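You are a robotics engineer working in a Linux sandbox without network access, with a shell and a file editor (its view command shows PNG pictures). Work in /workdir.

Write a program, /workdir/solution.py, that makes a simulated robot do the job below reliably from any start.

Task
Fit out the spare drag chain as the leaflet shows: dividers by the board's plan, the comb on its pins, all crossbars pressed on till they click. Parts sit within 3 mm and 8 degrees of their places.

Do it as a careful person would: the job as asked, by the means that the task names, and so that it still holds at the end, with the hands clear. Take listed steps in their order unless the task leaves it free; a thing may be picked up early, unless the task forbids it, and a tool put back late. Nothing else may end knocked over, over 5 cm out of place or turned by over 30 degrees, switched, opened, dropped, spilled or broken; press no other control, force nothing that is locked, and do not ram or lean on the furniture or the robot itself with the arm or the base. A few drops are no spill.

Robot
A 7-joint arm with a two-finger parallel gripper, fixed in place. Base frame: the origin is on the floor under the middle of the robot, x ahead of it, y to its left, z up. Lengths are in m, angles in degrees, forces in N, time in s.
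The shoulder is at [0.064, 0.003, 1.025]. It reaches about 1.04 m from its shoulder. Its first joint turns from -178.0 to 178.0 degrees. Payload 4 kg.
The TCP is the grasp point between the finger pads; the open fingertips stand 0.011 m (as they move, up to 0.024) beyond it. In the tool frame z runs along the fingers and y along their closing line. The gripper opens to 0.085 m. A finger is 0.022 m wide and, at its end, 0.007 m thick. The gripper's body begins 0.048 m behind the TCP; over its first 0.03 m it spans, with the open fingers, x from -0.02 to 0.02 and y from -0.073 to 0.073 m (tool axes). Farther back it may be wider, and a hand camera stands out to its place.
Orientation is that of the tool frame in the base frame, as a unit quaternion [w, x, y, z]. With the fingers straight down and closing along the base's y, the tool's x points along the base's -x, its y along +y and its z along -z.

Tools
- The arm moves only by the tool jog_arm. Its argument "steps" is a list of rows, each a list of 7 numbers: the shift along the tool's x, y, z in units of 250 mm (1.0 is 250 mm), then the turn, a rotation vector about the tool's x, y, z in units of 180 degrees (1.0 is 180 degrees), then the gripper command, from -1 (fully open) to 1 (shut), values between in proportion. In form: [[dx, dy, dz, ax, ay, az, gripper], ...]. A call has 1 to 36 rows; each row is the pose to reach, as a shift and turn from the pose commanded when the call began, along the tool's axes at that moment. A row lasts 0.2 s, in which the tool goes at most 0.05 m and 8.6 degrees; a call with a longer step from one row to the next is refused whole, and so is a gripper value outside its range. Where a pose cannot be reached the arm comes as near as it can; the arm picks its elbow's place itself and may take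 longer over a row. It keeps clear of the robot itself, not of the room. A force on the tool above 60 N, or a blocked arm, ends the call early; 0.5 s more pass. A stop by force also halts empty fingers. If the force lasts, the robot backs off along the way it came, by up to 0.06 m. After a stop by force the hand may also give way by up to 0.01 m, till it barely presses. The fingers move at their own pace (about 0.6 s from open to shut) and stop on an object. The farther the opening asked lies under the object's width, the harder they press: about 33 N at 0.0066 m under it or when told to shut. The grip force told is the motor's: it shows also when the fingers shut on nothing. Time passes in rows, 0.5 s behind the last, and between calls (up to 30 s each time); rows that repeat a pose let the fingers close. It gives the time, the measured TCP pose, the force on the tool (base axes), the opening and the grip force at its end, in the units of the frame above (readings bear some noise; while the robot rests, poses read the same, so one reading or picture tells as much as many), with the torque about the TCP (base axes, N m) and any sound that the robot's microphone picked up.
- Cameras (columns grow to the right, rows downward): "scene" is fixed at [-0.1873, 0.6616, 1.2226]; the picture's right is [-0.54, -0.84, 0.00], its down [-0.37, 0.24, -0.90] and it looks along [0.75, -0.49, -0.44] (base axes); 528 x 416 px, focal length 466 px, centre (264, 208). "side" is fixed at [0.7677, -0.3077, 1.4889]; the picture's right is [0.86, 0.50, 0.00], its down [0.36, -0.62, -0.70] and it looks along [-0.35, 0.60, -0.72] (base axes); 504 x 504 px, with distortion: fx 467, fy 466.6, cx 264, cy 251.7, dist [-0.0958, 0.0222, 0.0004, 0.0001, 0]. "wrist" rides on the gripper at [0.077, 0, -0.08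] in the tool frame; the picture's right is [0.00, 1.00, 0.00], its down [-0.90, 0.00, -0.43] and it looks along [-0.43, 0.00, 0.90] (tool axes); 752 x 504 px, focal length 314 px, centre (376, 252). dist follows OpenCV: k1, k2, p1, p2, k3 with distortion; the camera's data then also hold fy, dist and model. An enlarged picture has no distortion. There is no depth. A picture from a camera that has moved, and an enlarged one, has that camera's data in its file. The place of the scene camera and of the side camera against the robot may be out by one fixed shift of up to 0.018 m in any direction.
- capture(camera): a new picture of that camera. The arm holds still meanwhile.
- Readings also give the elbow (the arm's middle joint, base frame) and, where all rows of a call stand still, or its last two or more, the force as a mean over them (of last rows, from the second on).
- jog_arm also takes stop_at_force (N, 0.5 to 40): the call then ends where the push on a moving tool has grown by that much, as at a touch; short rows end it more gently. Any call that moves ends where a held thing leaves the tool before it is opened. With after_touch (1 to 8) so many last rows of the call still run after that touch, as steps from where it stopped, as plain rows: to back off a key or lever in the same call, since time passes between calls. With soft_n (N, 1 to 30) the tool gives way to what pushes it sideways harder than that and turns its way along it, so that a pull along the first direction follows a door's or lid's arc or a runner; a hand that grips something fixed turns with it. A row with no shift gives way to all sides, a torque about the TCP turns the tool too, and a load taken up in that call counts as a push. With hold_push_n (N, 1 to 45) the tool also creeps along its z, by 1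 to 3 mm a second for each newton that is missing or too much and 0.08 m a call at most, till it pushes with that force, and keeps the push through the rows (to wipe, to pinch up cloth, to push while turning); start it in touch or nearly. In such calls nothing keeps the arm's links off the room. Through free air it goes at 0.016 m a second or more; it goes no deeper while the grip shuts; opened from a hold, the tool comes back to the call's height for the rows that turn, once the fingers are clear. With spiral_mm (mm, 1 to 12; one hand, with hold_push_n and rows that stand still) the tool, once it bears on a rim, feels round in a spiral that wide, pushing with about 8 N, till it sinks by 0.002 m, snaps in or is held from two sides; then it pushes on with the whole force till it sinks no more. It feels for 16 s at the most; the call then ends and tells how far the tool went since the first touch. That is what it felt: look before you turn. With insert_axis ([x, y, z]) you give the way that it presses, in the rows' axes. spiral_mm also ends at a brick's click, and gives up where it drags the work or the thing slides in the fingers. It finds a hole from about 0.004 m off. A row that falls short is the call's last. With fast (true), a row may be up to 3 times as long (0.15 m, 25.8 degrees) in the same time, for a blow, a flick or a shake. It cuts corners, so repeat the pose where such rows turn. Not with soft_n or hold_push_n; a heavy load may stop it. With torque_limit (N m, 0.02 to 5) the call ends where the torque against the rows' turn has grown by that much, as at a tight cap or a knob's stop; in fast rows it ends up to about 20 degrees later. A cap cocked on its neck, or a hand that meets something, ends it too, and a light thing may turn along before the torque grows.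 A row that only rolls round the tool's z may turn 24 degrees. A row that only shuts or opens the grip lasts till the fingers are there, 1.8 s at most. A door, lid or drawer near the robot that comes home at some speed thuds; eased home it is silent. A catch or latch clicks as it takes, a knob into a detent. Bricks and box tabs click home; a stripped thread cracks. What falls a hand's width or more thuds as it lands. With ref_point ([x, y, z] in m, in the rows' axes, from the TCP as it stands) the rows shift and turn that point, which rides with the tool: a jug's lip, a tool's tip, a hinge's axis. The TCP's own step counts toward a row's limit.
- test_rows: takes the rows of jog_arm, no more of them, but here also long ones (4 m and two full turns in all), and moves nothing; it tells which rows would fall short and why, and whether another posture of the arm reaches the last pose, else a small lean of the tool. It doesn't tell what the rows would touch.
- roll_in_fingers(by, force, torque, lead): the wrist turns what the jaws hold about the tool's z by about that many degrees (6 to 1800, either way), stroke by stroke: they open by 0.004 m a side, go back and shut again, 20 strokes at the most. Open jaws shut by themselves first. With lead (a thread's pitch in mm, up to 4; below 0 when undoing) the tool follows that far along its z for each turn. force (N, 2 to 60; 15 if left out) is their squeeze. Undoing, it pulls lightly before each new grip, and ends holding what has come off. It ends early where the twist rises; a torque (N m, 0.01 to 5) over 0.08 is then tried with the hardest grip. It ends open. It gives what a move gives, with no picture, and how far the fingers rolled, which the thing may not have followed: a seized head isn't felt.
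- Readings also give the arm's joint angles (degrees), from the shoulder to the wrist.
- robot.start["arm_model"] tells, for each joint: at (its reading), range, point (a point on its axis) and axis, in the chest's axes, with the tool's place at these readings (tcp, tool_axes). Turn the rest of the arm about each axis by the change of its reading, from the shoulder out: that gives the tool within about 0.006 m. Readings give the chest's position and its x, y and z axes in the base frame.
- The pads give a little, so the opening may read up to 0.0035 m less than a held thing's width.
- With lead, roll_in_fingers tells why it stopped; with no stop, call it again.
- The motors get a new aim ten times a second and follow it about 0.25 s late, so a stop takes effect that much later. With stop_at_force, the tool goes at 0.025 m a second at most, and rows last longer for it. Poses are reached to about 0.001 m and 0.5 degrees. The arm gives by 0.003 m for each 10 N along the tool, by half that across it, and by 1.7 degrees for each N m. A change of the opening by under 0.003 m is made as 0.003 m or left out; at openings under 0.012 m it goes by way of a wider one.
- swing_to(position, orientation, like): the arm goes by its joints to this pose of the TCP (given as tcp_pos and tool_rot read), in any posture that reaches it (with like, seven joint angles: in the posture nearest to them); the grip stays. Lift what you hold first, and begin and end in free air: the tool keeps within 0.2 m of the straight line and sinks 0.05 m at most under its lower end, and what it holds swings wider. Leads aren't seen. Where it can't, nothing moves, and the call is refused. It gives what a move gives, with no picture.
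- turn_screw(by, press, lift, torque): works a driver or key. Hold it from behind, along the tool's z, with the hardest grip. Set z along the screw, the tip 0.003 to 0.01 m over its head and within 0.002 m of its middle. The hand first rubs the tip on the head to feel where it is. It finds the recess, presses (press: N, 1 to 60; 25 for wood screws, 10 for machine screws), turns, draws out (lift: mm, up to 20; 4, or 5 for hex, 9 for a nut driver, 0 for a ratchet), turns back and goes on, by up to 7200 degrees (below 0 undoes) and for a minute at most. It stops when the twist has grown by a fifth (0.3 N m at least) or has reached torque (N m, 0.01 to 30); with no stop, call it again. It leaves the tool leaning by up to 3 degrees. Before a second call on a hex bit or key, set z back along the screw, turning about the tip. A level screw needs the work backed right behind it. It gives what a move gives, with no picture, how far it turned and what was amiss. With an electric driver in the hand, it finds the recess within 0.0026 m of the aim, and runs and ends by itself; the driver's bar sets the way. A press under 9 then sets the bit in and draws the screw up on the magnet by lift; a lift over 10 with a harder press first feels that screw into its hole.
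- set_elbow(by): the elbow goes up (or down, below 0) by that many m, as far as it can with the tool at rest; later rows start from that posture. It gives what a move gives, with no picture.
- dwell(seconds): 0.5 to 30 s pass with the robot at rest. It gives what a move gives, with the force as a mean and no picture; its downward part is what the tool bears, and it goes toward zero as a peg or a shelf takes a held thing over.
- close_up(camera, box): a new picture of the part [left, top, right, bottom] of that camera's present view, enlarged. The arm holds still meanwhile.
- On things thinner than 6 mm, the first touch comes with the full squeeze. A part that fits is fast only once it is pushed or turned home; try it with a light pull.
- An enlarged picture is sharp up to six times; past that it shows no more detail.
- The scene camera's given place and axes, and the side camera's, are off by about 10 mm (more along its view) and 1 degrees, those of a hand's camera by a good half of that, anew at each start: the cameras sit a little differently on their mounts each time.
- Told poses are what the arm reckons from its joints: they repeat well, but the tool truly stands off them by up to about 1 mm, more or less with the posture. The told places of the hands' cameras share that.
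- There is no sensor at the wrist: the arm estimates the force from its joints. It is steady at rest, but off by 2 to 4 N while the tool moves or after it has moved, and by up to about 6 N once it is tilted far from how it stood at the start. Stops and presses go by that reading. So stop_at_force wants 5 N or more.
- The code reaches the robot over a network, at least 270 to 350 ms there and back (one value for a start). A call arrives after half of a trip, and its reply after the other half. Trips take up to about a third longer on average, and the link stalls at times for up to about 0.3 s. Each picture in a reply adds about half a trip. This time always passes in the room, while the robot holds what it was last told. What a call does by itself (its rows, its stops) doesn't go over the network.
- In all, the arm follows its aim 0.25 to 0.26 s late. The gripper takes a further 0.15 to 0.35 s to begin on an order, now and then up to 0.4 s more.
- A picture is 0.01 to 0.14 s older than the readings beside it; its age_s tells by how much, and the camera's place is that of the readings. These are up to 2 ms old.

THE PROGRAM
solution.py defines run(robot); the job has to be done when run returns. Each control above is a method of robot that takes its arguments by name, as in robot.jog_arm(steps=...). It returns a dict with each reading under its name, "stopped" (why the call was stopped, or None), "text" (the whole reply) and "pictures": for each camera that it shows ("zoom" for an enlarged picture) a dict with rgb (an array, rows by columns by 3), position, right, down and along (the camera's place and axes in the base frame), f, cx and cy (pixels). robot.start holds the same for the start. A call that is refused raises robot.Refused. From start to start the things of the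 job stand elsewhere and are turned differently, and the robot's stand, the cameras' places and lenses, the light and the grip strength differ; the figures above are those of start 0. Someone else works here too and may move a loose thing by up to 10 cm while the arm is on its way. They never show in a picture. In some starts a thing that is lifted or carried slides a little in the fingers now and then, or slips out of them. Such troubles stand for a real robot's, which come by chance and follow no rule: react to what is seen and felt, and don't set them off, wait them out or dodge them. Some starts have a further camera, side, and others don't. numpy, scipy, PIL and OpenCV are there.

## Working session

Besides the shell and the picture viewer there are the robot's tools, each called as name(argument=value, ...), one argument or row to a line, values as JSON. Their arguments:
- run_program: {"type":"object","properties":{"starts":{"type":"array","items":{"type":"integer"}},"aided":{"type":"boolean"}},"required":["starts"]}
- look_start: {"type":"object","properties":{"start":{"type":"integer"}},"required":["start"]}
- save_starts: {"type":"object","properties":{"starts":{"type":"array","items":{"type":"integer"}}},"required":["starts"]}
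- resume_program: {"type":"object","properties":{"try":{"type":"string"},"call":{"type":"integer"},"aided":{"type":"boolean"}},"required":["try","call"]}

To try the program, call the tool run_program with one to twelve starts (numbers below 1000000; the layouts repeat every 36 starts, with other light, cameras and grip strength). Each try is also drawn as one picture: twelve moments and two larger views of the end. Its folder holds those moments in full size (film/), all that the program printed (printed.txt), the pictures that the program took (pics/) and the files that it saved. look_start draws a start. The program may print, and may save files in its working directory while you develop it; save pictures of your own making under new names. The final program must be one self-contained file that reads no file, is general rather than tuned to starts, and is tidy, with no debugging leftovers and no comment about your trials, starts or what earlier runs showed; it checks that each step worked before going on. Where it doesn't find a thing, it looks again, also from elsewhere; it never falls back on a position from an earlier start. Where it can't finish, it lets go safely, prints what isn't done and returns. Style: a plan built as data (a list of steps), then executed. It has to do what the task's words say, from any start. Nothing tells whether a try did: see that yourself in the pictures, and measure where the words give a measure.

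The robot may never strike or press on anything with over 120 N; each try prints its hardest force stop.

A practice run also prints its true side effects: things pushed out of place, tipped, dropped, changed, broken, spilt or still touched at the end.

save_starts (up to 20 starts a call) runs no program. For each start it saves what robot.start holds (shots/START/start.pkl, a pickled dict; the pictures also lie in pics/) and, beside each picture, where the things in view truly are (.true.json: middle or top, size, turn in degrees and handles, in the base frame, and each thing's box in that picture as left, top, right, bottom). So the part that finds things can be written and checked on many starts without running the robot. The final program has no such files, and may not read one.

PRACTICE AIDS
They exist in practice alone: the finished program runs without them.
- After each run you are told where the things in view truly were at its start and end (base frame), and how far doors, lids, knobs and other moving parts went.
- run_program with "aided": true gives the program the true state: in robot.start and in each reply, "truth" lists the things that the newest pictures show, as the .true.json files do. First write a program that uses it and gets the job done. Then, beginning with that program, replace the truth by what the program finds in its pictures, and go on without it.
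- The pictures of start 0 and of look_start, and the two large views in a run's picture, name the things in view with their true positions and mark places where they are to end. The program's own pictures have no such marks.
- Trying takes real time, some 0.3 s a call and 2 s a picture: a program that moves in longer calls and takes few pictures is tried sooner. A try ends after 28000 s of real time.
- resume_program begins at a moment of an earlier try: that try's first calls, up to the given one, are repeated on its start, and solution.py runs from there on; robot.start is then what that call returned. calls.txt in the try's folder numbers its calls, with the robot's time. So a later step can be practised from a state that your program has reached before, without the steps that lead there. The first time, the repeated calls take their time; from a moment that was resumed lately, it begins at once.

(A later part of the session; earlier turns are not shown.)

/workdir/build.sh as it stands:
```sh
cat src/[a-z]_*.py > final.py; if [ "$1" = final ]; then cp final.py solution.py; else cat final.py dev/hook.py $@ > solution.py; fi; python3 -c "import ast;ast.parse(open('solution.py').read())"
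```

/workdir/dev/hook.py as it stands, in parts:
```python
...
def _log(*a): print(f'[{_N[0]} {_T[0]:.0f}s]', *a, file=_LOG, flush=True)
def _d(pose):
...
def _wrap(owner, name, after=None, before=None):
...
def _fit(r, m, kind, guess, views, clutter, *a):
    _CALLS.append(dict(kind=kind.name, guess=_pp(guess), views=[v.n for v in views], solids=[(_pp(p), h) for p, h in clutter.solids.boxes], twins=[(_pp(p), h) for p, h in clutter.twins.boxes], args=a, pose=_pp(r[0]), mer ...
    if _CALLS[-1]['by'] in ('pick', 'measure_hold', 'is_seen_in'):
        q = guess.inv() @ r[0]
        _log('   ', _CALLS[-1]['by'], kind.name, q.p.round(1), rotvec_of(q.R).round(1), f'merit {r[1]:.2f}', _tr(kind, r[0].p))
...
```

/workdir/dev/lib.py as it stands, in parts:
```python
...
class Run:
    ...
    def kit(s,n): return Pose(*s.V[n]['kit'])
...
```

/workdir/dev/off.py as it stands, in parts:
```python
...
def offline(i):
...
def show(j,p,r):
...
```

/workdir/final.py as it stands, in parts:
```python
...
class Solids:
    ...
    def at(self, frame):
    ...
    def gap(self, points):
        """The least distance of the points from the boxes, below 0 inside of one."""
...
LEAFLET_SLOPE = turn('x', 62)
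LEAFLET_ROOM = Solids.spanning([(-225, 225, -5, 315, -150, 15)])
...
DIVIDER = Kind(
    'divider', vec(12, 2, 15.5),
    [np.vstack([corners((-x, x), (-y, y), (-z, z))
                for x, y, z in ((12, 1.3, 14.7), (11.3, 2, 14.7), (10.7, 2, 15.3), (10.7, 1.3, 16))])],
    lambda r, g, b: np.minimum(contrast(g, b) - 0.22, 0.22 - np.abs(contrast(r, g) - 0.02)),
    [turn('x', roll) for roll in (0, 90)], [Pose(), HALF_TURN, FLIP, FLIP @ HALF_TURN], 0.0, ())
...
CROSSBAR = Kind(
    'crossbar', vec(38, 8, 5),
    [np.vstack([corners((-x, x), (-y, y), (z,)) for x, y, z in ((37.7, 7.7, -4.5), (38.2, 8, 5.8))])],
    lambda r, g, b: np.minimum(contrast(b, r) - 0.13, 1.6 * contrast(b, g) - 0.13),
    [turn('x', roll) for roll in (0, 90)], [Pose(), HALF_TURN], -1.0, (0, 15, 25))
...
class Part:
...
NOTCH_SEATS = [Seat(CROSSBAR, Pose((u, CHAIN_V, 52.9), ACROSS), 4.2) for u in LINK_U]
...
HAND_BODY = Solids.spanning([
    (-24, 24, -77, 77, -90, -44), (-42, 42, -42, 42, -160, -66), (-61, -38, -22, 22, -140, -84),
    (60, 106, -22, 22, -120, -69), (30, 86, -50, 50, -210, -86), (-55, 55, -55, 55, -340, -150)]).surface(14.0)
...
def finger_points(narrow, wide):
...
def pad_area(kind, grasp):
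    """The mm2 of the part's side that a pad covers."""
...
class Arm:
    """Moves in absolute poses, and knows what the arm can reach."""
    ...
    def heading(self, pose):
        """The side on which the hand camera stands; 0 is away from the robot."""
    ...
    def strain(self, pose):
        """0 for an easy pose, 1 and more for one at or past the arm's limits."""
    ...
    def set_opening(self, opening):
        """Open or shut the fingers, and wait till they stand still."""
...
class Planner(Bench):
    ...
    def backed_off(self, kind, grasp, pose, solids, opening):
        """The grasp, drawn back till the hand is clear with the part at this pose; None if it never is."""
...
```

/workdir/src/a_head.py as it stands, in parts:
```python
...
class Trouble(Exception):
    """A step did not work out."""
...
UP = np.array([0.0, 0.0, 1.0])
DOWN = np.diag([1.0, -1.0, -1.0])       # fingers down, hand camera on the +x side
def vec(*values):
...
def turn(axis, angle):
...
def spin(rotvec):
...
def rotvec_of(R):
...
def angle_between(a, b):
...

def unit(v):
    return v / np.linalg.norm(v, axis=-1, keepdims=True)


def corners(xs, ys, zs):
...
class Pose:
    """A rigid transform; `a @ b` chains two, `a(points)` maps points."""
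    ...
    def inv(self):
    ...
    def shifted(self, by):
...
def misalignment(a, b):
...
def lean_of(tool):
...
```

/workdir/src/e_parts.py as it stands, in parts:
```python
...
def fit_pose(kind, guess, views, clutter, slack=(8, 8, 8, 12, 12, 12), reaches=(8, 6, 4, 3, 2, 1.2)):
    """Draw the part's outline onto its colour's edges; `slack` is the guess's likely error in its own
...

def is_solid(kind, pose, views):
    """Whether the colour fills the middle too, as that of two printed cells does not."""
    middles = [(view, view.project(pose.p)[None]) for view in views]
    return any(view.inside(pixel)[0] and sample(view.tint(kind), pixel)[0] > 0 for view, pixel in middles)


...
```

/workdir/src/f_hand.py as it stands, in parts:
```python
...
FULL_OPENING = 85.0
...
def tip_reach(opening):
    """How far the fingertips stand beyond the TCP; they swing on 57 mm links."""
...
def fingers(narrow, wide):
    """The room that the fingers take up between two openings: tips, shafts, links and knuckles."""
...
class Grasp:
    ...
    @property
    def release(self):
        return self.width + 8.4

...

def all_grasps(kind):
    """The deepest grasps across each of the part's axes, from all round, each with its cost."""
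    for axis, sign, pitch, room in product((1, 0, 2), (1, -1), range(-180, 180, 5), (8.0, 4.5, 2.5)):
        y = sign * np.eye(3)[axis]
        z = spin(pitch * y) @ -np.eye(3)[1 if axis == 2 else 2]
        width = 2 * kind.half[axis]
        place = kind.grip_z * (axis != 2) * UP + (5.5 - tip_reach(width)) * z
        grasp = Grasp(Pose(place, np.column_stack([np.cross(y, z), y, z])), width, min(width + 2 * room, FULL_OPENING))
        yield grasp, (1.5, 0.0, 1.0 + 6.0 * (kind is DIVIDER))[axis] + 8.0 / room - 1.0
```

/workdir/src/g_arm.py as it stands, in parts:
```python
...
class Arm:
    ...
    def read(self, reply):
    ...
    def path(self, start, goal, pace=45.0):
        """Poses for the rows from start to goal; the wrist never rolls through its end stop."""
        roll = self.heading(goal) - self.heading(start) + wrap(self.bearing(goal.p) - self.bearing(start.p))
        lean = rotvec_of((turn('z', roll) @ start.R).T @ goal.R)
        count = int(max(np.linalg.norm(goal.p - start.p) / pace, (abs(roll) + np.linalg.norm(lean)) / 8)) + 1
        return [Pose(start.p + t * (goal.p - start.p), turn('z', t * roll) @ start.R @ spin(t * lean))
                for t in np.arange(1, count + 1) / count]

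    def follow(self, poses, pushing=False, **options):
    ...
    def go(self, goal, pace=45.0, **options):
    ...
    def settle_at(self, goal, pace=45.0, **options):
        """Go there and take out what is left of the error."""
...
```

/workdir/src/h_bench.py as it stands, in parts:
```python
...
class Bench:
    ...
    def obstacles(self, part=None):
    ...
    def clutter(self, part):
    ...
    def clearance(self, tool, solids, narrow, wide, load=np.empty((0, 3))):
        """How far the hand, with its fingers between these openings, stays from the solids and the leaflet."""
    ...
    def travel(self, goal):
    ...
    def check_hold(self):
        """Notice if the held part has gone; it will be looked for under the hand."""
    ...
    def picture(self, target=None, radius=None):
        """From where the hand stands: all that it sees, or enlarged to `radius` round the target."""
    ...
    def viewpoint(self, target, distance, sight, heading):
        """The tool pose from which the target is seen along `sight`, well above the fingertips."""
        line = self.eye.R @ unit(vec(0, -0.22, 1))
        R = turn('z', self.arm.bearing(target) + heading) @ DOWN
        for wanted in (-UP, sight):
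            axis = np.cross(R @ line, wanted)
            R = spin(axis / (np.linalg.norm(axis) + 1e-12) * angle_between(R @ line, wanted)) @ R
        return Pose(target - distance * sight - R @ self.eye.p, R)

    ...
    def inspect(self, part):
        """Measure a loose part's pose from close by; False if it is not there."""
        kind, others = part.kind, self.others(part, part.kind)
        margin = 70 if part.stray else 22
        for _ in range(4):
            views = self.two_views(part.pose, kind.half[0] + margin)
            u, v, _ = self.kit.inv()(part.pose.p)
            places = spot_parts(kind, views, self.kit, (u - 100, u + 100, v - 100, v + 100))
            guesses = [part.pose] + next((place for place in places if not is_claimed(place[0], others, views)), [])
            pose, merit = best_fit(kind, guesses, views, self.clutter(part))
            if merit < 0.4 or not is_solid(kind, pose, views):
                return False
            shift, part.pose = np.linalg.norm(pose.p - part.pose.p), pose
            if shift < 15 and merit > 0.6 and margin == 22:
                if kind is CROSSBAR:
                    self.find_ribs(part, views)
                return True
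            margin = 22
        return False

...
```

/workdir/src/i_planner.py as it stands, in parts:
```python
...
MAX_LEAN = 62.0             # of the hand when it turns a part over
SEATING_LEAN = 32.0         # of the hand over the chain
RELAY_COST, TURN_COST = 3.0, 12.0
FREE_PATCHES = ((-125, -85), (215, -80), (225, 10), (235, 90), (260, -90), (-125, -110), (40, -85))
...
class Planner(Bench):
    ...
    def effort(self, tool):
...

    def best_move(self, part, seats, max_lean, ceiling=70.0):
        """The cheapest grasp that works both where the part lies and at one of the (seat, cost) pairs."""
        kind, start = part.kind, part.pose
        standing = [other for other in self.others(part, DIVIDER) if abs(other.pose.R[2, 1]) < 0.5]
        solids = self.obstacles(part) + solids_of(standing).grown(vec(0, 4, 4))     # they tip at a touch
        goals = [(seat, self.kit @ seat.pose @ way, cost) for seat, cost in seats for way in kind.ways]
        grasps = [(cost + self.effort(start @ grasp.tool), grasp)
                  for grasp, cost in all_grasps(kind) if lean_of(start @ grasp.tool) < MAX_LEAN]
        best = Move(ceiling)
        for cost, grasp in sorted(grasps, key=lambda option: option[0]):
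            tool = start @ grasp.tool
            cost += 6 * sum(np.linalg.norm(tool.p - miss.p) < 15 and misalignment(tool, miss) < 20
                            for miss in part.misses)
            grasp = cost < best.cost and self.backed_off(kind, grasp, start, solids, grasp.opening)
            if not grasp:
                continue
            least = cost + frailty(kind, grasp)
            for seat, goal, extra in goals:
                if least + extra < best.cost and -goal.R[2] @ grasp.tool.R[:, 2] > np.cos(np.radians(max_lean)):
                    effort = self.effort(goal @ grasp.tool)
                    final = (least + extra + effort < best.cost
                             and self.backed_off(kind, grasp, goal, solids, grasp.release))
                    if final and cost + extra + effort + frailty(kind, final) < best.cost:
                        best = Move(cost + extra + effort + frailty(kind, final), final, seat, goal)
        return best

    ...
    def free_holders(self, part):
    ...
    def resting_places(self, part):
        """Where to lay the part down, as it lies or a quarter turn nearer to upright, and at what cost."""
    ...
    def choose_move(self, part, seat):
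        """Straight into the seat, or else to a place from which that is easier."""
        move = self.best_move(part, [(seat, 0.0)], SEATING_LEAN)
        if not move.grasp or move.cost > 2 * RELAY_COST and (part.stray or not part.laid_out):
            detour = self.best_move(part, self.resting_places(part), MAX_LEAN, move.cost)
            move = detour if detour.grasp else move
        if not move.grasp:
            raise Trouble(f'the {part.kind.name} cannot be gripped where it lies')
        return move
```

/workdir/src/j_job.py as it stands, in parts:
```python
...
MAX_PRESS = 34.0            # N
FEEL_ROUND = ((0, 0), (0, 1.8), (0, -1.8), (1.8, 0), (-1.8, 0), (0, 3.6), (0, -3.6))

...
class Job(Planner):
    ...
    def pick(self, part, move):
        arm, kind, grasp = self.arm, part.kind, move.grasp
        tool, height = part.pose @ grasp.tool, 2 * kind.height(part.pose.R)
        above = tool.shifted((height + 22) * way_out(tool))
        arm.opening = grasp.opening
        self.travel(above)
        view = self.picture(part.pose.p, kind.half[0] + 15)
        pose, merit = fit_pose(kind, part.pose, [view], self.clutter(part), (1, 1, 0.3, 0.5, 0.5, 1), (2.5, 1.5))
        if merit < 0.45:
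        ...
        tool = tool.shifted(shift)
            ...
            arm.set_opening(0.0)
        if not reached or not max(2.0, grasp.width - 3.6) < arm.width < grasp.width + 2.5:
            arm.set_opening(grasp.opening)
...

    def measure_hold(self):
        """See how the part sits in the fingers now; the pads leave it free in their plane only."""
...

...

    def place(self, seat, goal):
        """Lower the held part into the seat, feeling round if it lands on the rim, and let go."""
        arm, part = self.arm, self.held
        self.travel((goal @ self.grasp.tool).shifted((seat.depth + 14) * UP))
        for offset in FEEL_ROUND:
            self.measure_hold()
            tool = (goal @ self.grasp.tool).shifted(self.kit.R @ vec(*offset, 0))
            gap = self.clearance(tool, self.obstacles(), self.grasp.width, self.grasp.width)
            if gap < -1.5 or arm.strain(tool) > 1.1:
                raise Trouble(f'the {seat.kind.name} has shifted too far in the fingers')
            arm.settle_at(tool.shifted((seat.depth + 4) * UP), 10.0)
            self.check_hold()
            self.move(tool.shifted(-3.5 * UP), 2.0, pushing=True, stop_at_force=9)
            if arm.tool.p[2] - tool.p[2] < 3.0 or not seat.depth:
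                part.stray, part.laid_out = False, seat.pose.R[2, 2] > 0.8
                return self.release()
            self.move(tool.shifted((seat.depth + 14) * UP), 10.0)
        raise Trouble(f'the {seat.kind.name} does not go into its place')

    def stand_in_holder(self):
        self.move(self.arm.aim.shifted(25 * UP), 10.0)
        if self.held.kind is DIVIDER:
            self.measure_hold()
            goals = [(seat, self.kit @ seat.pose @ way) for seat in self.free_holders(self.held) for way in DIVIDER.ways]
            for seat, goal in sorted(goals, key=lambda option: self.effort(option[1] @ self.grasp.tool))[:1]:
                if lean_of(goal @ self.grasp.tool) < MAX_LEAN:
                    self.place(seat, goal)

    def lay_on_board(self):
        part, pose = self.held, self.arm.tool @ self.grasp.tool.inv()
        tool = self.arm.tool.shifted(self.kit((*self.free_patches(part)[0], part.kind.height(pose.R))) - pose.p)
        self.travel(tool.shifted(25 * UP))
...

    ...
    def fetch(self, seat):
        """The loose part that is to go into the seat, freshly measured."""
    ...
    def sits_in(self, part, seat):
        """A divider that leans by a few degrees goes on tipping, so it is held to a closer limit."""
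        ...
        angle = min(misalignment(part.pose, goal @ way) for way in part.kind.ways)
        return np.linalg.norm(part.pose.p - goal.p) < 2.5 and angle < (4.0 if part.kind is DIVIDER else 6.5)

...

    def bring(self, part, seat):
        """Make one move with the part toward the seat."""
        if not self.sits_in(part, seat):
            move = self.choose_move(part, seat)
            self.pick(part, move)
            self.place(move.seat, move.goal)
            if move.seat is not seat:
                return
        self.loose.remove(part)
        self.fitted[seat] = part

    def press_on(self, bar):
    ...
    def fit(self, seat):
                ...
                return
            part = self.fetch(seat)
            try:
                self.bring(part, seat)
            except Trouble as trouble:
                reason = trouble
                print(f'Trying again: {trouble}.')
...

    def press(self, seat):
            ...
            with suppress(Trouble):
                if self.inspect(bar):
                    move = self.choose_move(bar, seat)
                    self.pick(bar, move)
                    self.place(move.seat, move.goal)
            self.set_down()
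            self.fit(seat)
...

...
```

```bash
cd /workdir && python3 - <<'EOF'
import re
def sub(f,a,b):
    s=open(f).read(); assert s.count(a)==1,(f,a,s.count(a)); open(f,'w').write(s.replace(a,b))
# path
sub('src/g_arm.py','''        lean = rotvec_of((turn('z', roll) @ start.R).T @ goal.R)
        count = int(max(np.linalg.norm(goal.p - start.p) / pace, (abs(roll) + np.linalg.norm(lean)) / 8)) + 1
        return [Pose(start.p + t * (goal.p - start.p), turn('z', t * roll) @ start.R @ spin(t * lean))
                for t in np.arange(1, count + 1) / count]
''','''        lean, last_lean = (turn_onto(-UP, end.R[:, 2]) for end in (start, goal))
        shift, tilt, upright = goal.p - start.p, last_lean - lean, spin(-lean) @ start.R
        count = int(max(np.linalg.norm(shift) / pace, (abs(roll) + np.linalg.norm(tilt)) / 8)) + 1
        return [Pose(start.p + t * shift, spin(lean + t * tilt) @ turn('z', t * roll) @ upright)
                for t in np.arange(1, count + 1) / count]
''')
sub('src/a_head.py','''def unit(v):''','''def turn_onto(a, b):
    """The rotation vector of the least turn that takes direction a onto direction b."""
    axis = np.cross(a, b)
    return axis / (np.linalg.norm(axis) + 1e-12) * angle_between(a, b)


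def unit(v):''')
sub('src/h_bench.py','''            axis = np.cross(R @ line, wanted)
            R = spin(axis / (np.linalg.norm(axis) + 1e-12) * angle_between(R @ line, wanted)) @ R
''','''            R = spin(turn_onto(R @ line, wanted)) @ R
''')
# rested
sub('src/e_parts.py','''def is_solid(kind''','''def levelled(kind, pose):
    """The pose set level, if its tilt is no more than the pictures can be out by."""
    axis = pose.R[:, np.abs(pose.R[2]).argmax()]
    level = Pose(pose.p, spin(turn_onto(axis, np.sign(axis[2]) * UP)) @ pose.R)
    tips = corners(*zip(-kind.half, kind.half))
    return level if np.linalg.norm(level(tips) - pose(tips), axis=1).max() < 1.6 else pose


def is_solid(kind''')
sub('src/h_bench.py','''            shift, part.pose = np.linalg.norm(pose.p - part.pose.p), pose
''','''            shift, part.pose = np.linalg.norm(pose.p - part.pose.p), levelled(kind, pose)
''')
# measure hold
s=open('src/j_job.py').read()
a=s.index('    def measure_hold(self):'); b=s.index('    def release(self):')
s=s[:a]+'''    def measure_slide(self):
        """See whether the part, which is held upright, has slid down in the fingers.

        One picture cannot tell a small slide from an error of the outline; the push takes that up."""
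        part, believed = self.held, self.arm.tool @ self.grasp.tool.inv()
        view = self.picture(believed.p, part.kind.half[0] + 14)
        slack = (0.7, 0.7, 20, 0.3, 0.3, 0.3)
        pose, _ = fit_pose(part.kind, believed, [view], self.clutter(part), slack, (8, 5, 3, 2))
        slide = believed.p[2] - pose.p[2]
        if slide > 2.8:
            self.grasp = replace(self.grasp, tool=believed.shifted((1 - slide) * UP).inv() @ self.arm.tool)

'''+s[b:]
a=s.index('    def place(self, seat, goal):'); b=s.index('    def lay_on_board(self):')
s=s[:a]+'''    def place(self, seat, goal):
        """Lower the held part into the seat, feeling round if it lands on the rim, and let go.

        It is in when it reaches the seat's height, or has sunk well below where it touched before."""
        arm, part, rim = self.arm, self.held, 0.0
        self.travel((goal @ self.grasp.tool).shifted((seat.depth + 14) * UP))
        for offset in FEEL_ROUND:
            if seat.depth:
                self.measure_slide()
            tool = (goal @ self.grasp.tool).shifted(self.kit.R @ vec(*offset, 0))
            if seat.depth and abs(arm.width - self.grasp.width) > 4:
                raise Trouble(f'the {part.kind.name} has turned in the fingers')
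            arm.settle_at(tool.shifted((seat.depth + 4) * UP), 10.0)
            self.check_hold()
            self.move(tool.shifted(-3.5 * UP), 2.0, pushing=True, stop_at_force=9)
            if not seat.depth or arm.tool.p[2] < tool.p[2] + np.clip(rim - 0.7 * seat.depth - tool.p[2], 3.0, 8.0):
                part.stray, part.laid_out = False, seat.pose.R[2, 2] > 0.8
                return self.release()
            rim = max(rim, arm.tool.p[2])
            self.move(tool.shifted((seat.depth + 14) * UP), 10.0)
        raise Trouble(f'the {part.kind.name} does not go into its place')

    def stand_in_holder(self):
        self.move(self.arm.aim.shifted(25 * UP), 10.0)
        if self.held.kind is DIVIDER:
            goals = [(seat, self.kit @ seat.pose @ way) for seat in self.free_holders(self.held) for way in DIVIDER.ways]
            for seat, goal in sorted(goals, key=lambda option: self.effort(option[1] @ self.grasp.tool))[:1]:
                if lean_of(goal @ self.grasp.tool) < MAX_LEAN:
                    self.place(seat, goal)

'''+s[b:]
s=s.replace("(-1.8, 0), (0, 3.6), (0, -3.6))","(-1.8, 0), (0, 0), (0, 3.6), (0, -3.6))")
s=s.replace('''        if not self.sits_in(part, seat):
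            move = self.choose_move(part, seat)
            self.pick(part, move)
            self.place(move.seat, move.goal)
            if move.seat is not seat:
                return
        self.loose.remove(part)
        self.fitted[seat] = part
''','''        move = self.choose_move(part, seat)
        self.pick(part, move)
        self.place(move.seat, move.goal)
        if move.seat is seat:
            self.count_in(part, seat)
''')
s=s.replace('''    def bring(self, part, seat):''','''    def count_in(self, part, seat):
        self.loose.remove(part)
        self.fitted[seat] = part

    def bring(self, part, seat):''')
s=s.replace('''            part = self.fetch(seat)
            try:
''','''            part = self.fetch(seat)
            if self.sits_in(part, seat):
                return self.count_in(part, seat)
            try:
''')
s=s.replace('''                if self.inspect(bar):
                    move = self.choose_move(bar, seat)
                    self.pick(bar, move)
                    self.place(move.seat, move.goal)
''','''                if self.inspect(bar):
                    self.bring(bar, seat)
''')
s=s.replace("angle < (4.0 if","angle < (4.5 if")
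s=s.replace("grasp.width - 3.6) < arm.width < grasp.width + 2.5:","grasp.width - 3.6) < arm.width < grasp.width + 3.5:")
open('src/j_job.py','w').write(s)
# skew
sub('src/f_hand.py','''def all_grasps(kind):
    """The deepest grasps across each of the part's axes, from all round, each with its cost."""
''','''def all_grasps(kind, skew):
    """The deepest grasps across each of the part's axes, from all round, each with its cost.

    With a skew they are rolled about its length, and leave it to the pads to square the part up."""
''')
sub('src/f_hand.py','''        grasp = Grasp(Pose(place, np.column_stack([np.cross(y, z), y, z])), width, min(width + 2 * room, FULL_OPENING))
        yield grasp, (1.5, 0.0, 1.0 + 6.0 * (kind is DIVIDER))[axis] + 8.0 / room - 1.0
''','''        tool = Pose(R=turn('x', skew)) @ Pose(place, np.column_stack([np.cross(y, z), y, z]))
        opening = min(2 * (np.abs(tool.R[:, 1]) @ kind.half + room), FULL_OPENING)
        yield Grasp(tool, width, round(opening)), (1.5, 0, 1 + 6 * (kind is DIVIDER))[axis] + 8 / room - 1
''')
sub('src/i_planner.py','max_lean, ceiling=70.0):','max_lean, ceiling=70.0, skew=0):')
sub('src/i_planner.py','all_grasps(kind) if','all_grasps(kind, skew) if')
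sub('src/i_planner.py','''        if not move.grasp:
            raise''','''        for skew in SKEWS:
            if not move.grasp:
                move = self.best_move(part, self.resting_places(part), MAX_LEAN, skew=skew)
        if not move.grasp:
            raise''')
sub('src/i_planner.py','RELAY_COST, TURN_COST =','SKEWS = (14, -14, 28, -28)  # of the hand against a part that it cannot grip squarely\nRELAY_COST, TURN_COST =')
sub('dev/hook.py',"('pick', 'measure_hold', 'is_seen_in')","('pick', 'measure_slide', 'is_seen_in')")
EOF
cat > dev/t20.py <<'EOF'
exec(open('dev/off.py').read())
j=offline(17); j.loose=[]
j.leaflet=j.kit@Pose((-79.6,198.4,-9),turn('z',-6)@LEAFLET_SLOPE)
p=Part(CROSSBAR,j.kit@Pose((224.4,167.7,0.7),turn('z',152)@turn('y',5.9)@turn('x',12.8)),stray=True); j.loose=[p]
t=time.time(); print(show(j,p,j.choose_move(p,NOTCH_SEATS[5])),time.time()-t)
rng=np.random.default_rng(0); worst=0;we=0
for _ in range(300):
    a,b=(Pose(vec(500,300,800)+rng.normal(0,150,3),spin(vec(*rng.uniform(-45,45,2),0))@turn('z',rng.uniform(-180,180))@DOWN) for _ in range(2))
    P=[a]+j.arm.path(a,b); worst=max(worst,max(misalignment(x,y) for x,y in zip(P,P[1:]))); we=max(we,misalignment(P[-1],b))
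print(worst,we)
EOF
OMP_NUM_THREADS=1 python3 dev/t20.py; sed -i 's/^            S2=.*/            S2=S/; s/^            slack=.*/            slack=(.7,.7,20,.3,.3,.3)/' dev/t19.py; OMP_NUM_THREADS=1 python3 dev/t19.py 022 017 | sort -k3,3 -k5,5n -s | awk '$9>2 || $12>2.5 || $5==24'
```

```text
022_start35  274 comb w 16 lean 0 true 4.2 1.2 est 4.2 0.5 merit 0.41 0.76  SLIDE
017_start2   265 cros w 16 lean 0 true 1.7 -0.6 est 2.6 0.7 merit 0.49 0.8  
017_start2   431 cros w 16 lean 0 true 4.1 -0.5 est 6.3 0.1 merit 0.34 0.75 *** SLIDE
022_start17  314 cros w 16 lean 0 true 2.1 -1.4 est 2.2 -0.1 merit 0.52 0.83  SLIDE
017_start28  37 divi w 4 lean 15 true 0.3 -0.1 est 2.7 -0.1 merit 0.58 0.89 *** 
022_start10  36 divi w 4 lean 5 true 5.7 -0.5 est 5.0 -0.0 merit 0.31 0.58  SLIDE
022_start35  36 divi w 4 lean 15 true -0.2 0.5 est 2.6 -0.1 merit 0.55 0.65 *** 
022_start35  160 divi w 4 lean 10 true 2.2 0.1 est 3.3 -0.1 merit 0.38 0.64  SLIDE
022_start35  212 divi w 4 lean 0 true 3.1 -0.3 est 3.7 -0.1 merit 0.42 0.63  SLIDE
022_start10  169 divi w 24 lean 0 true -1.0 -0.8 est -1.2 0.3 merit 0.68 0.69  
022_start10  209 divi w 24 lean 0 true 0.3 0.1 est -0.7 0.3 merit 0.68 0.64  
022_start10  312 divi w 24 lean 0 true -0.8 0.1 est -1.0 0.2 merit 0.61 0.74  
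022_start17  61 divi w 24 lean 0 true -1.4 0.3 est -2.0 0.1 merit 0.23 0.79  
022_start17  187 divi w 24 lean 0 true 2.5 -0.3 est 2.2 -0.1 merit 0.19 0.9  SLIDE
022_start34  63 divi w 24 lean 0 true 0.1 -0.6 est -1.0 0.0 merit 0.6 0.78  
022_start34  165 divi w 24 lean 0 true -2.0 1.4 est -1.1 0.3 merit 0.53 0.84  
022_start35  61 divi w 24 lean 0 true -0.6 -0.6 est -1.4 0.3 merit 0.6 0.74  
022_start35  134 divi w 24 lean 0 true -0.8 -0.3 est -2.2 0.0 merit 0.3 0.79  
022_start35  238 divi w 24 lean 0 true -2.2 0.4 est -0.7 -0.0 merit 0.87 0.95  
022_start7   63 divi w 24 lean 0 true -0.5 -0.9 est 0.1 0.3 merit 0.53 0.62  
022_start9   60 divi w 24 lean 0 true -1.3 -0.6 est -3.7 0.5 merit 0.14 0.67 *** 
022_start9   184 divi w 24 lean 0 true -1.7 -0.3 est -3.2 0.3 merit 0.43 0.77  Traceback (most recent call last):
  File "/workdir/dev/t20.py", line 5, in <module>
    t=time.time(); print(show(j,p,j.choose_move(p,NOTCH_SEATS[5])),time.time()-t)
                                  ~~~~~~~~~~~~~^^^^^^^^^^^^^^^^^^
  File "<string>", line 1215, in choose_move
Trouble: the crossbar cannot be gripped where it lies
```

```bash
cd /workdir && cat > dev/t21.py <<'EOF'
exec(open('dev/off.py').read())
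j=offline(17); j.loose=[]
j.leaflet=j.kit@Pose((-79.6,198.4,-9),turn('z',-6)@LEAFLET_SLOPE)
p=Part(CROSSBAR,j.kit@Pose((224.4,167.7,0.7),turn('z',152)@turn('y',5.9)@turn('x',12.8)),stray=True); j.loose=[p]
solids=j.obstacles(p)
for skew in (14,-14,28,-28):
  for g,c in all_grasps(CROSSBAR,skew):
    t=p.pose@g.tool
    if lean_of(t)<62 and j.arm.strain(t)<1.0 and 8<g.opening-g.width<16 and g.width<50:
        b=j.backed_off(CROSSBAR,g,p.pose,solids,g.opening)
        pts=t(np.vstack([finger_points(g.width,g.opening),HAND_BODY]))
        print(skew,g.width,g.opening,'lean',round(lean_of(t)),'strain',round(j.arm.strain(t),2),'head',round(j.arm.heading(t)),'leaflet',round(LEAFLET_ROOM.at(j.leaflet).gap(pts)),'solids',round(solids.gap(pts),1),'ok',b and pad_area(CROSSBAR,b))
EOF
OMP_NUM_THREADS=1 python3 dev/t21.py
```

```text
28 10.0 25 lean 62 strain 0.0 head 66 leaflet -51 solids -29.8 ok None
28 10.0 21 lean 62 strain 0.0 head 66 leaflet -51 solids -29.8 ok None
28 10.0 25 lean 59 strain 0.0 head 68 leaflet -47 solids -26.4 ok None
28 10.0 21 lean 59 strain 0.0 head 68 leaflet -47 solids -26.4 ok None
28 10.0 25 lean 57 strain 0.0 head 71 leaflet -35 solids -23.2 ok None
28 10.0 21 lean 57 strain 0.0 head 71 leaflet -35 solids -23.2 ok None
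28 10.0 25 lean 60 strain 0.0 head 108 leaflet 65 solids -27.8 ok None
28 10.0 21 lean 60 strain 0.0 head 108 leaflet 65 solids -27.8 ok None
28 10.0 25 lean 60 strain 0.0 head -72 leaflet 65 solids -27.8 ok None
28 10.0 21 lean 60 strain 0.0 head -72 leaflet 65 solids -27.8 ok None
28 10.0 25 lean 57 strain 0.0 head -109 leaflet 5 solids -23.2 ok None
28 10.0 21 lean 57 strain 0.0 head -109 leaflet 5 solids -23.2 ok None
28 10.0 25 lean 59 strain 0.0 head -112 leaflet -3 solids -26.4 ok None
28 10.0 21 lean 59 strain 0.0 head -112 leaflet -3 solids -26.4 ok None
28 10.0 25 lean 62 strain 0.0 head -114 leaflet -13 solids -29.8 ok None
28 10.0 21 lean 62 strain 0.0 head -114 leaflet -13 solids -29.8 ok None
-28 16.0 28 lean 51 strain 0.74 head -90 leaflet 63 solids -18.8 ok None
-28 16.0 28 lean 46 strain 0.45 head -91 leaflet 62 solids -8.9 ok None
-28 16.0 28 lean 41 strain 0.19 head -92 leaflet 62 solids -9.6 ok None
-28 16.0 28 lean 37 strain 0.0 head -92 leaflet 62 solids -9.4 ok None
-28 16.0 28 lean 32 strain 0.0 head -93 leaflet 62 solids -8.4 ok None
-28 16.0 28 lean 28 strain 0.0 head -94 leaflet 60 solids -9.2 ok None
-28 16.0 28 lean 24 strain 0.0 head -95 leaflet 51 solids -10.0 ok None
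-28 16.0 28 lean 20 strain 0.0 head -96 leaflet 45 solids -9.0 ok None
-28 16.0 28 lean 17 strain 0.0 head -96 leaflet 36 solids -8.1 ok None
-28 16.0 28 lean 16 strain 0.0 head -97 leaflet 28 solids -7.2 ok None
-28 16.0 28 lean 15 strain 0.0 head -98 leaflet 21 solids -6.4 ok None
-28 16.0 28 lean 16 strain 0.0 head -99 leaflet 15 solids -6.1 ok None
-28 16.0 28 lean 19 strain 0.05 head -99 leaflet 8 solids -6.0 ok None
-28 16.0 28 lean 22 strain 0.29 head -100 leaflet 0 solids -6.0 ok None
-28 16.0 28 lean 26 strain 0.56 head -101 leaflet -6 solids -6.0 ok None
-28 16.0 28 lean 30 strain 0.86 head -102 leaflet -11 solids -6.2 ok None
-28 16.0 28 lean 30 strain 0.86 head 78 leaflet -41 solids -6.2 ok None
-28 16.0 28 lean 26 strain 0.56 head 79 leaflet -38 solids -6.0 ok None
-28 16.0 28 lean 22 strain 0.29 head 80 leaflet -30 solids -6.0 ok None
-28 16.0 28 lean 19 strain 0.05 head 81 leaflet -21 solids -6.0 ok None
-28 16.0 28 lean 16 strain 0.0 head 81 leaflet -12 solids -6.1 ok None
-28 16.0 28 lean 15 strain 0.0 head 82 leaflet -3 solids -6.4 ok None
-28 16.0 28 lean 16 strain 0.0 head 83 leaflet 5 solids -7.2 ok None
-28 16.0 28 lean 17 strain 0.0 head 84 leaflet 13 solids -8.1 ok None
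-28 16.0 28 lean 20 strain 0.0 head 84 leaflet 21 solids -9.0 ok None
-28 16.0 28 lean 24 strain 0.0 head 85 leaflet 29 solids -10.0 ok None
-28 16.0 28 lean 28 strain 0.0 head 86 leaflet 36 solids -9.2 ok None
-28 16.0 28 lean 32 strain 0.0 head 87 leaflet 42 solids -8.4 ok None
-28 16.0 28 lean 37 strain 0.0 head 88 leaflet 49 solids -9.4 ok None
-28 16.0 28 lean 41 strain 0.19 head 88 leaflet 54 solids -9.6 ok None
-28 16.0 28 lean 46 strain 0.45 head 89 leaflet 61 solids -8.9 ok None
-28 16.0 28 lean 51 strain 0.74 head 90 leaflet 63 solids -9.8 ok None
```

```bash
cd /workdir && python3 - <<'EOF'
def sub(f,a,b):
    s=open(f).read(); assert s.count(a)==1,(f,a,s.count(a)); open(f,'w').write(s.replace(a,b))
s=open('src/f_hand.py').read(); a=s.index('def all_grasps')
s=s[:a]+'''def all_grasps(kind, skew=0, shift=0.0):
    """The deepest grasps across each of the part's axes, from all round, each with its cost.

    They may be rolled about its length by `skew`, and shifted by that share of the way to its end."""
    askew = Pose((shift * kind.half[0], 0, 0), turn('x', skew))
    for axis, sign, pitch, room in product((1, 0, 2), (1, -1), range(-180, 180, 5), (8.0, 4.5, 2.5)):
        y = sign * np.eye(3)[axis]
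        z = spin(pitch * y) @ -np.eye(3)[1 if axis == 2 else 2]
        width = 2 * kind.half[axis]
        place = kind.grip_z * (axis != 2) * UP + (5.5 - tip_reach(width)) * z
        tool = askew @ Pose(place, np.column_stack([np.cross(y, z), y, z]))
        opening = round(2 * (np.abs(tool.R[:, 1]) @ kind.half + room))
        if opening <= FULL_OPENING and not (shift and axis == 0):
            yield Grasp(tool, width, opening), (1.5, 0, 1 + 6 * (kind is DIVIDER))[axis] + 8 / room - 1
'''
open('src/f_hand.py','w').write(s)
sub('src/i_planner.py','ceiling=70.0, skew=0):','ceiling=70.0, makeshift=()):')
sub('src/i_planner.py','all_grasps(kind, skew) if','all_grasps(kind, *makeshift) if')
sub('src/i_planner.py','''        for skew in SKEWS:
            if not move.grasp:
                move = self.best_move(part, self.resting_places(part), MAX_LEAN, skew=skew)
''','''        for makeshift in MAKESHIFTS:
            if not move.grasp:
                move = self.best_move(part, self.resting_places(part), MAX_LEAN, makeshift=makeshift)
''')
sub('src/i_planner.py','SKEWS = (14, -14, 28, -28)  # of the hand against a part that it cannot grip squarely\n',
 'MAKESHIFTS = list(product((0, 12, -12, 24, -24), (0, 0.65, -0.65)))[1:]     # skews and shifts of a grasp\n')
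sub('src/j_job.py','''                if lean_of(goal @ self.grasp.tool) < MAX_LEAN:
''','''                tool, width = goal @ self.grasp.tool, self.grasp.width
                if lean_of(tool) < MAX_LEAN and self.clearance(tool, self.obstacles(), width, width) > 0:
''')
EOF
OMP_NUM_THREADS=1 python3 dev/t20.py
```

```text
c 26.1 w 16.0/24 pad 22 lean 13/24 head -99/107 strain 0.4/0.0 to [-125.  -85.    5.] yaw 30 roll 0 3.0385501384735107
7.82197552491119 1.3141302948873323e-10
```

```bash
cd /workdir && for f in runs/01[4-9]_*/log.txt runs/02*/log.txt; do grep -B3 -A14 "held thing left" $f | grep "picked\|held thing\|inspect\|grasp cost" | cut -c1-150 | sed "s/the commanded.*one//; s/^/$(basename $(dirname $f)) /"; done | head -90
```

```text
014_start13 [153 298s]     grasp cost 0.3 w 4.0/16.0 pad 308 lean 1/0 head 59/103 strain 0.0/0.0 intr 0/0 to [109.1  51.   29.7] yaw 0.0 pitch 0.0 roll 0.0 cpu 0.
014_start13 [162 314s]     picked w 4.0 J [ 95.  43.  32.  97. -30.  50.  85.]
014_start13 [163 318s]   ! jog_arm stopped in row 16: the held thing left the tool;  F [-0.5  0.5 -0.5] w 0.0 J [ 
014_start13 [175 347s] inspect True divider [108.4  51.6  30.8] yaw -0.2 pitch -1.1 roll -15.3 [0.92 0.92 0.41]  |true-est [ 0.2  2.3 -1.9] yaw 0 tilt 11
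014_start13 [175 347s]     grasp cost 3.5 w 24.0/36.0 pad 56 lean 5/10 head 13/13 strain 0.0/0.0 intr 0/0 to [109.1  51.   29.7] yaw 0.0 pitch 0.0 roll 0.0 cpu 1.
014_start13 [184 365s]     picked w 24.0 J [ 40.  51.  17.  70. -14.  66.  23.]
017_start13 [251 483s]     grasp cost 0.6 w 16.0/32.0 pad 223 lean 1/10 head 40/-5 strain 0.1/0.0 to [-65.5  40.   52.6] yaw 90.0 pitch 0.0 roll 0.0 cpu 0.1
017_start13 [260 500s]     picked w 16.0 J [  2.  36. -11. 113.  13.  32.  27.]
017_start13 [261 502s]   ! jog_arm stopped in row 9: the held thing left the tool;  F [ 1.5 -0.4 -0.5] w 0.0 J [ 3
017_start13 [271 519s] inspect True crossbar [104.2 -79.5   7.3] yaw 92.9 pitch 0.2 roll 1.6 [0.   0.88 0.84 0.75 0.75 0.11]  |true-est [ 1.   1.2 -2.2] yaw 3 til
017_start13 [271 519s]     grasp cost 0.5 w 16.0/32.0 pad 220 lean 2/0 head 19/-5 strain 0.0/0.0 to [-65.5  40.   52.6] yaw 90.0 pitch 0.0 roll 0.0 cpu 0.1
017_start13 [280 534s]     picked w 16.0 J [ 24.  37.  -5. 107.   3.  37.  18.]
017_start2 [402 757s]     grasp cost 0.9 w 16.0/32.0 pad 199 lean 15/5 head -23/3 strain 0.0/0.0 to [109.1  40.   52.6] yaw 90.0 pitch 0.0 roll 0.0 cpu 0.2
017_start2 [411 775s]     picked w 16.299999999999997 J [ 21.  63.  12.  51. -28.  70.  -4.]
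017_start2 [412 776s]   ! jog_arm stopped in row 4: the held thing left the tool;  F [-0.1 -0.2 -0.7] w 0.0 J [ 2
017_start2 [422 796s] inspect True crossbar [344.1  33.   -1.5] yaw 48.0 pitch -0.3 roll 0.6 [0.   0.87 0.68 0.62 0.62 0.51]  |true-est [-0.8  1.1 -2.2] yaw 138 
017_start2 [422 796s]     grasp cost 0.5 w 16.0/32.0 pad 220 lean 1/0 head -18/3 strain 0.0/0.0 to [109.1  40.   52.6] yaw 90.0 pitch 0.0 roll 0.0 cpu 0.2
017_start2 [429 810s]     picked w 16.1 J [ 30.  60.  24.  60. -24.  65.  -4.]
017_start35 [107 222s]     grasp cost 0.2 w 4.0/20.0 pad 462 lean 1/0 head 72/98 strain 0.0/0.0 to [21.8 29.  29.7] yaw -0.0 pitch 0.0 roll 0.0 cpu 0.2
017_start35 [116 240s]     picked w 4.0 J [ 47.  64. -40.  58.  37.  70.  52.]
017_start35 [117 243s]   ! jog_arm stopped in row 11: the held thing left the tool;  F [-0.7  0.6  0.7] w 0.0 J [ 
017_start35 [127 262s] inspect True divider [-40.3  25.1  35.7] yaw -179.6 pitch 0.1 roll -0.4 [0.   0.86 0.22 0.92 0.92 0.  ]  |true-est [ 0.3 -0.4 -1.2] yaw 1 t
017_start35 [127 262s]     grasp cost 1.9 w 4.0/13.0 pad 88 lean 0/0 head -87/98 strain 0.0/0.0 to [21.8 29.  29.7] yaw -0.0 pitch 0.0 roll 0.0 cpu 0.3
017_start35 [136 282s]     picked w 3.6 J [ 42.  53.  -1.  61.   1.  66. -88.]
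017_start35 [152 314s] inspect True divider [-215.     4.6   15.4] yaw -0.3 pitch -1.0 roll -1.2 [0.95 0.95 0.24]  |true-est [ 0.4 -0.3 -1. ] yaw -0 tilt 0
017_start35 [152 314s]     grasp cost 0.2 w 4.0/20.0 pad 462 lean 2/0 head 76/106 strain 0.0/0.0 to [109.1  29.   29.7] yaw -0.0 pitch 0.0 roll 0.0 cpu 0.1
017_start35 [204 411s]     grasp cost 0.2 w 16.0/32.0 pad 440 lean 0/0 head 89/-7 strain 0.0/0.0 to [-149.   40.   29.] yaw -90.0 pitch 0.0 roll 0.0 cpu 0.1
017_start35 [213 427s]     picked w 16.0 J [ 13.  53. -53.  98.  51.  56.  48.]
017_start35 [214 430s]   ! jog_arm stopped in row 11: the held thing left the tool;  F [1.1 0.3 0.1] w 0.0 J [ 32.
017_start35 [224 447s] inspect True comb [-109.2  -31.1   20.9] yaw 134.5 pitch 13.7 roll -13.0 [0.33 0.87 0.29 0.32 0.69 0.87 0.87 0.28 0.36 0.4 ]  |true-est [-0
017_start35 [224 447s]     grasp cost 0.9 w 16.0/32.0 pad 419 lean 15/5 head 38/-7 strain 0.3/0.0 to [-149.   40.   29.] yaw 90.0 pitch 0.0 roll 0.0 cpu 0.2
017_start35 [233 464s]     picked w 16.0 J [ 32.  46. -32.  97.  50.  37.  -5.]
022_start17 [426 846s]     picked w 16.0 J [  14.   73.    4.   30.  -32.   70. -105.]
022_start17 [427 848s]   ! jog_arm stopped in row 7: the held thing left the tool;   thud F [-1.3 -2.3  1.4] w 0.0 J [ 1
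022_start17 [456 918s] inspect True crossbar [224.3 167.8   0.1] yaw 151.9 pitch -6.0 roll 12.8 [0.   0.96 0.91 0.98 0.85 0.65]  |true-est [-0.3  1.5  2. ] yaw 61
022_start17 [466 938s] inspect True crossbar [224.4 167.6   0.8] yaw 152.0 pitch -5.8 roll 12.9 [0.96 0.82 0.64 0.98 0.84 0.65]  |true-est [-0.4  1.7  1.4] yaw 61
022_start17 [476 958s] inspect True crossbar [224.5 167.7   0.6] yaw 152.0 pitch -5.9 roll 12.9 [0.97 0.83 0.65 0.99 0.87 0.66]  |true-est [-0.5  1.6  1.5] yaw 61
022_start7 [78 177s] inspect True divider [-214.7   90.2   16. ] yaw -0.1 pitch -0.0 roll 0.7 [0.96 0.96 0.24]  |true-est [ 0.8  0.5 -0.5] yaw -0 tilt 0
022_start7 [78 177s]     grasp cost 0.0 w 4.0/20.0 pad 462 lean 1/0 head 75/95 strain 0.0/0.0 to [-21.8  51.   29.7] yaw 0.0 pitch 0.0 roll 0.0 cpu 0.2
022_start7 [85 193s]   ! jog_arm stopped in row 4: the held thing left the tool;  F [ 0.5 -1.8 -2.2] w 0.0 J [ 78
022_start7 [95 212s] inspect True divider [-215.    89.1   16.1] yaw 1.0 pitch -1.8 roll -2.3 [0.97 0.97 0.24 0.93 0.93 0.24]  |true-est [ 1.   1.5 -0.7] yaw 1 t
022_start7 [95 212s]     grasp cost 0.1 w 4.0/20.0 pad 462 lean 3/0 head 76/95 strain 0.0/0.0 to [-21.8  51.   29.7] yaw 0.0 pitch 0.0 roll 0.0 cpu 0.2
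022_start7 [104 228s]     picked w 3.9 J [ 75.  51.  30.  79. -29.  60.  98.]
022_start7 [119 254s] inspect True divider [-265.     4.2   15.7] yaw -0.2 pitch -1.3 roll -2.5 [0.91 0.91 0.24]  |true-est [ 0.1  1.7 -0.3] yaw -0 tilt 0
022_start7 [119 254s]     grasp cost 0.1 w 4.0/20.0 pad 462 lean 3/0 head 66/101 strain 0.0/0.0 to [21.8 29.  29.7] yaw 0.0 pitch 0.0 roll 0.0 cpu 0.1
022_start7 [474 933s]     grasp cost 2.5 w 16.0/32.0 pad 82 lean 15/15 head 46/20 strain 0.2/0.2 to [109.1  40.   52.9] yaw 90.0 pitch 0.0 roll 0.0 cpu 0.3
022_start7 [483 949s]     picked w 16.0 J [ 15.  70.  37.  41. -50.  72.  68.]
022_start7 [484 952s]   ! jog_arm stopped in row 10: the held thing left the tool;  F [ 0.8 -0.5 -2.3] w 0.0 J [ 
022_start7 [494 969s] inspect True crossbar [194.   81.9   5.5] yaw 90.7 pitch -0.1 roll -0.2 [0.   0.89 0.91 0.87 0.97 0.67]  |true-est [ 0.1  0.4 -0.1] yaw 1 t
022_start7 [494 969s]     grasp cost 1.3 w 16.0/32.0 pad 88 lean 0/0 head 27/20 strain 0.0/0.0 to [109.1  40.   52.9] yaw 90.0 pitch 0.0 roll 0.0 cpu 0.2
022_start7 [503 986s]     picked w 16.0 J [ 40.  57.  44.  74. -40.  65.  53.]
```

```bash
cd /workdir && cat > dev/drop.py <<'EOF'

# ---- dev only: let go of parts on the way, to practise the recovery
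_RNG = np.random.default_rng(); _ARM = [False]; _DROPS = [0]
_P = dict(divider=0.0, comb=0.0, crossbar=0.0); _MAXD = 6; _UPTO = None
def _armed(r, m, j, part, move):
    _ARM[0] = _DROPS[0] < _MAXD and part.failures == 0 and _RNG.random() < _P[part.kind.name]
_wrap(Job, 'pick', _armed)
_follow = Arm.follow
def _f(arm, poses, pushing=False, **o):
    if not (_ARM[0] and _J[0].held and len(poses) > 5): return _follow(arm, poses, pushing, **o)
    _ARM[0] = False; _DROPS[0] += 1
    k = int(_RNG.integers(1, min(len(poses) - 2, 25))); chunk = poses[:k + 4]
    steps = [arm.aim.inv() @ p for p in chunk]; g = float(np.clip(1 - 2 * (arm.width + 8) / 85, -1, 1))
    rows = [[*(s.p / 250).tolist(), *(rotvec_of(s.R) / 180).tolist(), 1.0 if i < k else g] for i, s in enumerate(steps)]
    arm.read(arm.robot.jog_arm(steps=rows)); arm.aim = arm.tool
    _follow(arm, [arm.tool.shifted(z * UP) for z in (15, 30, 30)]) if False else None
    arm.opening = arm.width; _follow(arm, [arm.tool.shifted(15 * UP), arm.tool.shifted(30 * UP)])
    arm.set_opening(0.0); _log('FORCED DROP row', k, 'of', len(poses), _d(arm.tool))
    return False
Arm.follow = _f
_mp = make_plan
def make_plan(cells): return _UPTO(_mp(cells)) if _UPTO else _mp(cells)
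EOF
cat > dev/dropdiv.py <<'EOF'
_P['divider'] = 0.7; _MAXD = 4; _UPTO = lambda p: p[:6]
EOF
cat > dev/rec.py <<'EOF'
import sys,glob,re
for d in sorted(sum((glob.glob(f'runs/{a}_start*') or glob.glob(f'runs/{a}') for a in sys.argv[1:]),[])):
    print('==',d); on=False
    for l in open(d+'/log.txt'):
        l=l.rstrip()
        if 'STEP' in l: on=False
        if 'TROUBLE' in l or 'FORCED' in l or 'inspect False' in l: on=True
        if on and re.search('TROUBLE|FORCED|inspect|grasp cost|survey|REACH|is_seen',l) and 'slipped' not in l or 'end cpu' in l:
            l=re.sub(r'\s+',' ',l); l=re.sub(r' \[[\d. ]+\] \|',' |',l); l=re.sub(r' strain.*? to',' to',l); l=re.sub(r' cpu [\d.]+$','',l) if 'end' not in l else l
            l=re.sub(r'(\d)\.\d?(?=[ \]])',r'\1',l) if 'merit' not in l else l
            print(l[:150])
EOF
sh build.sh dev/drop.py dev/dropdiv.py
```

```text
(no output)
```

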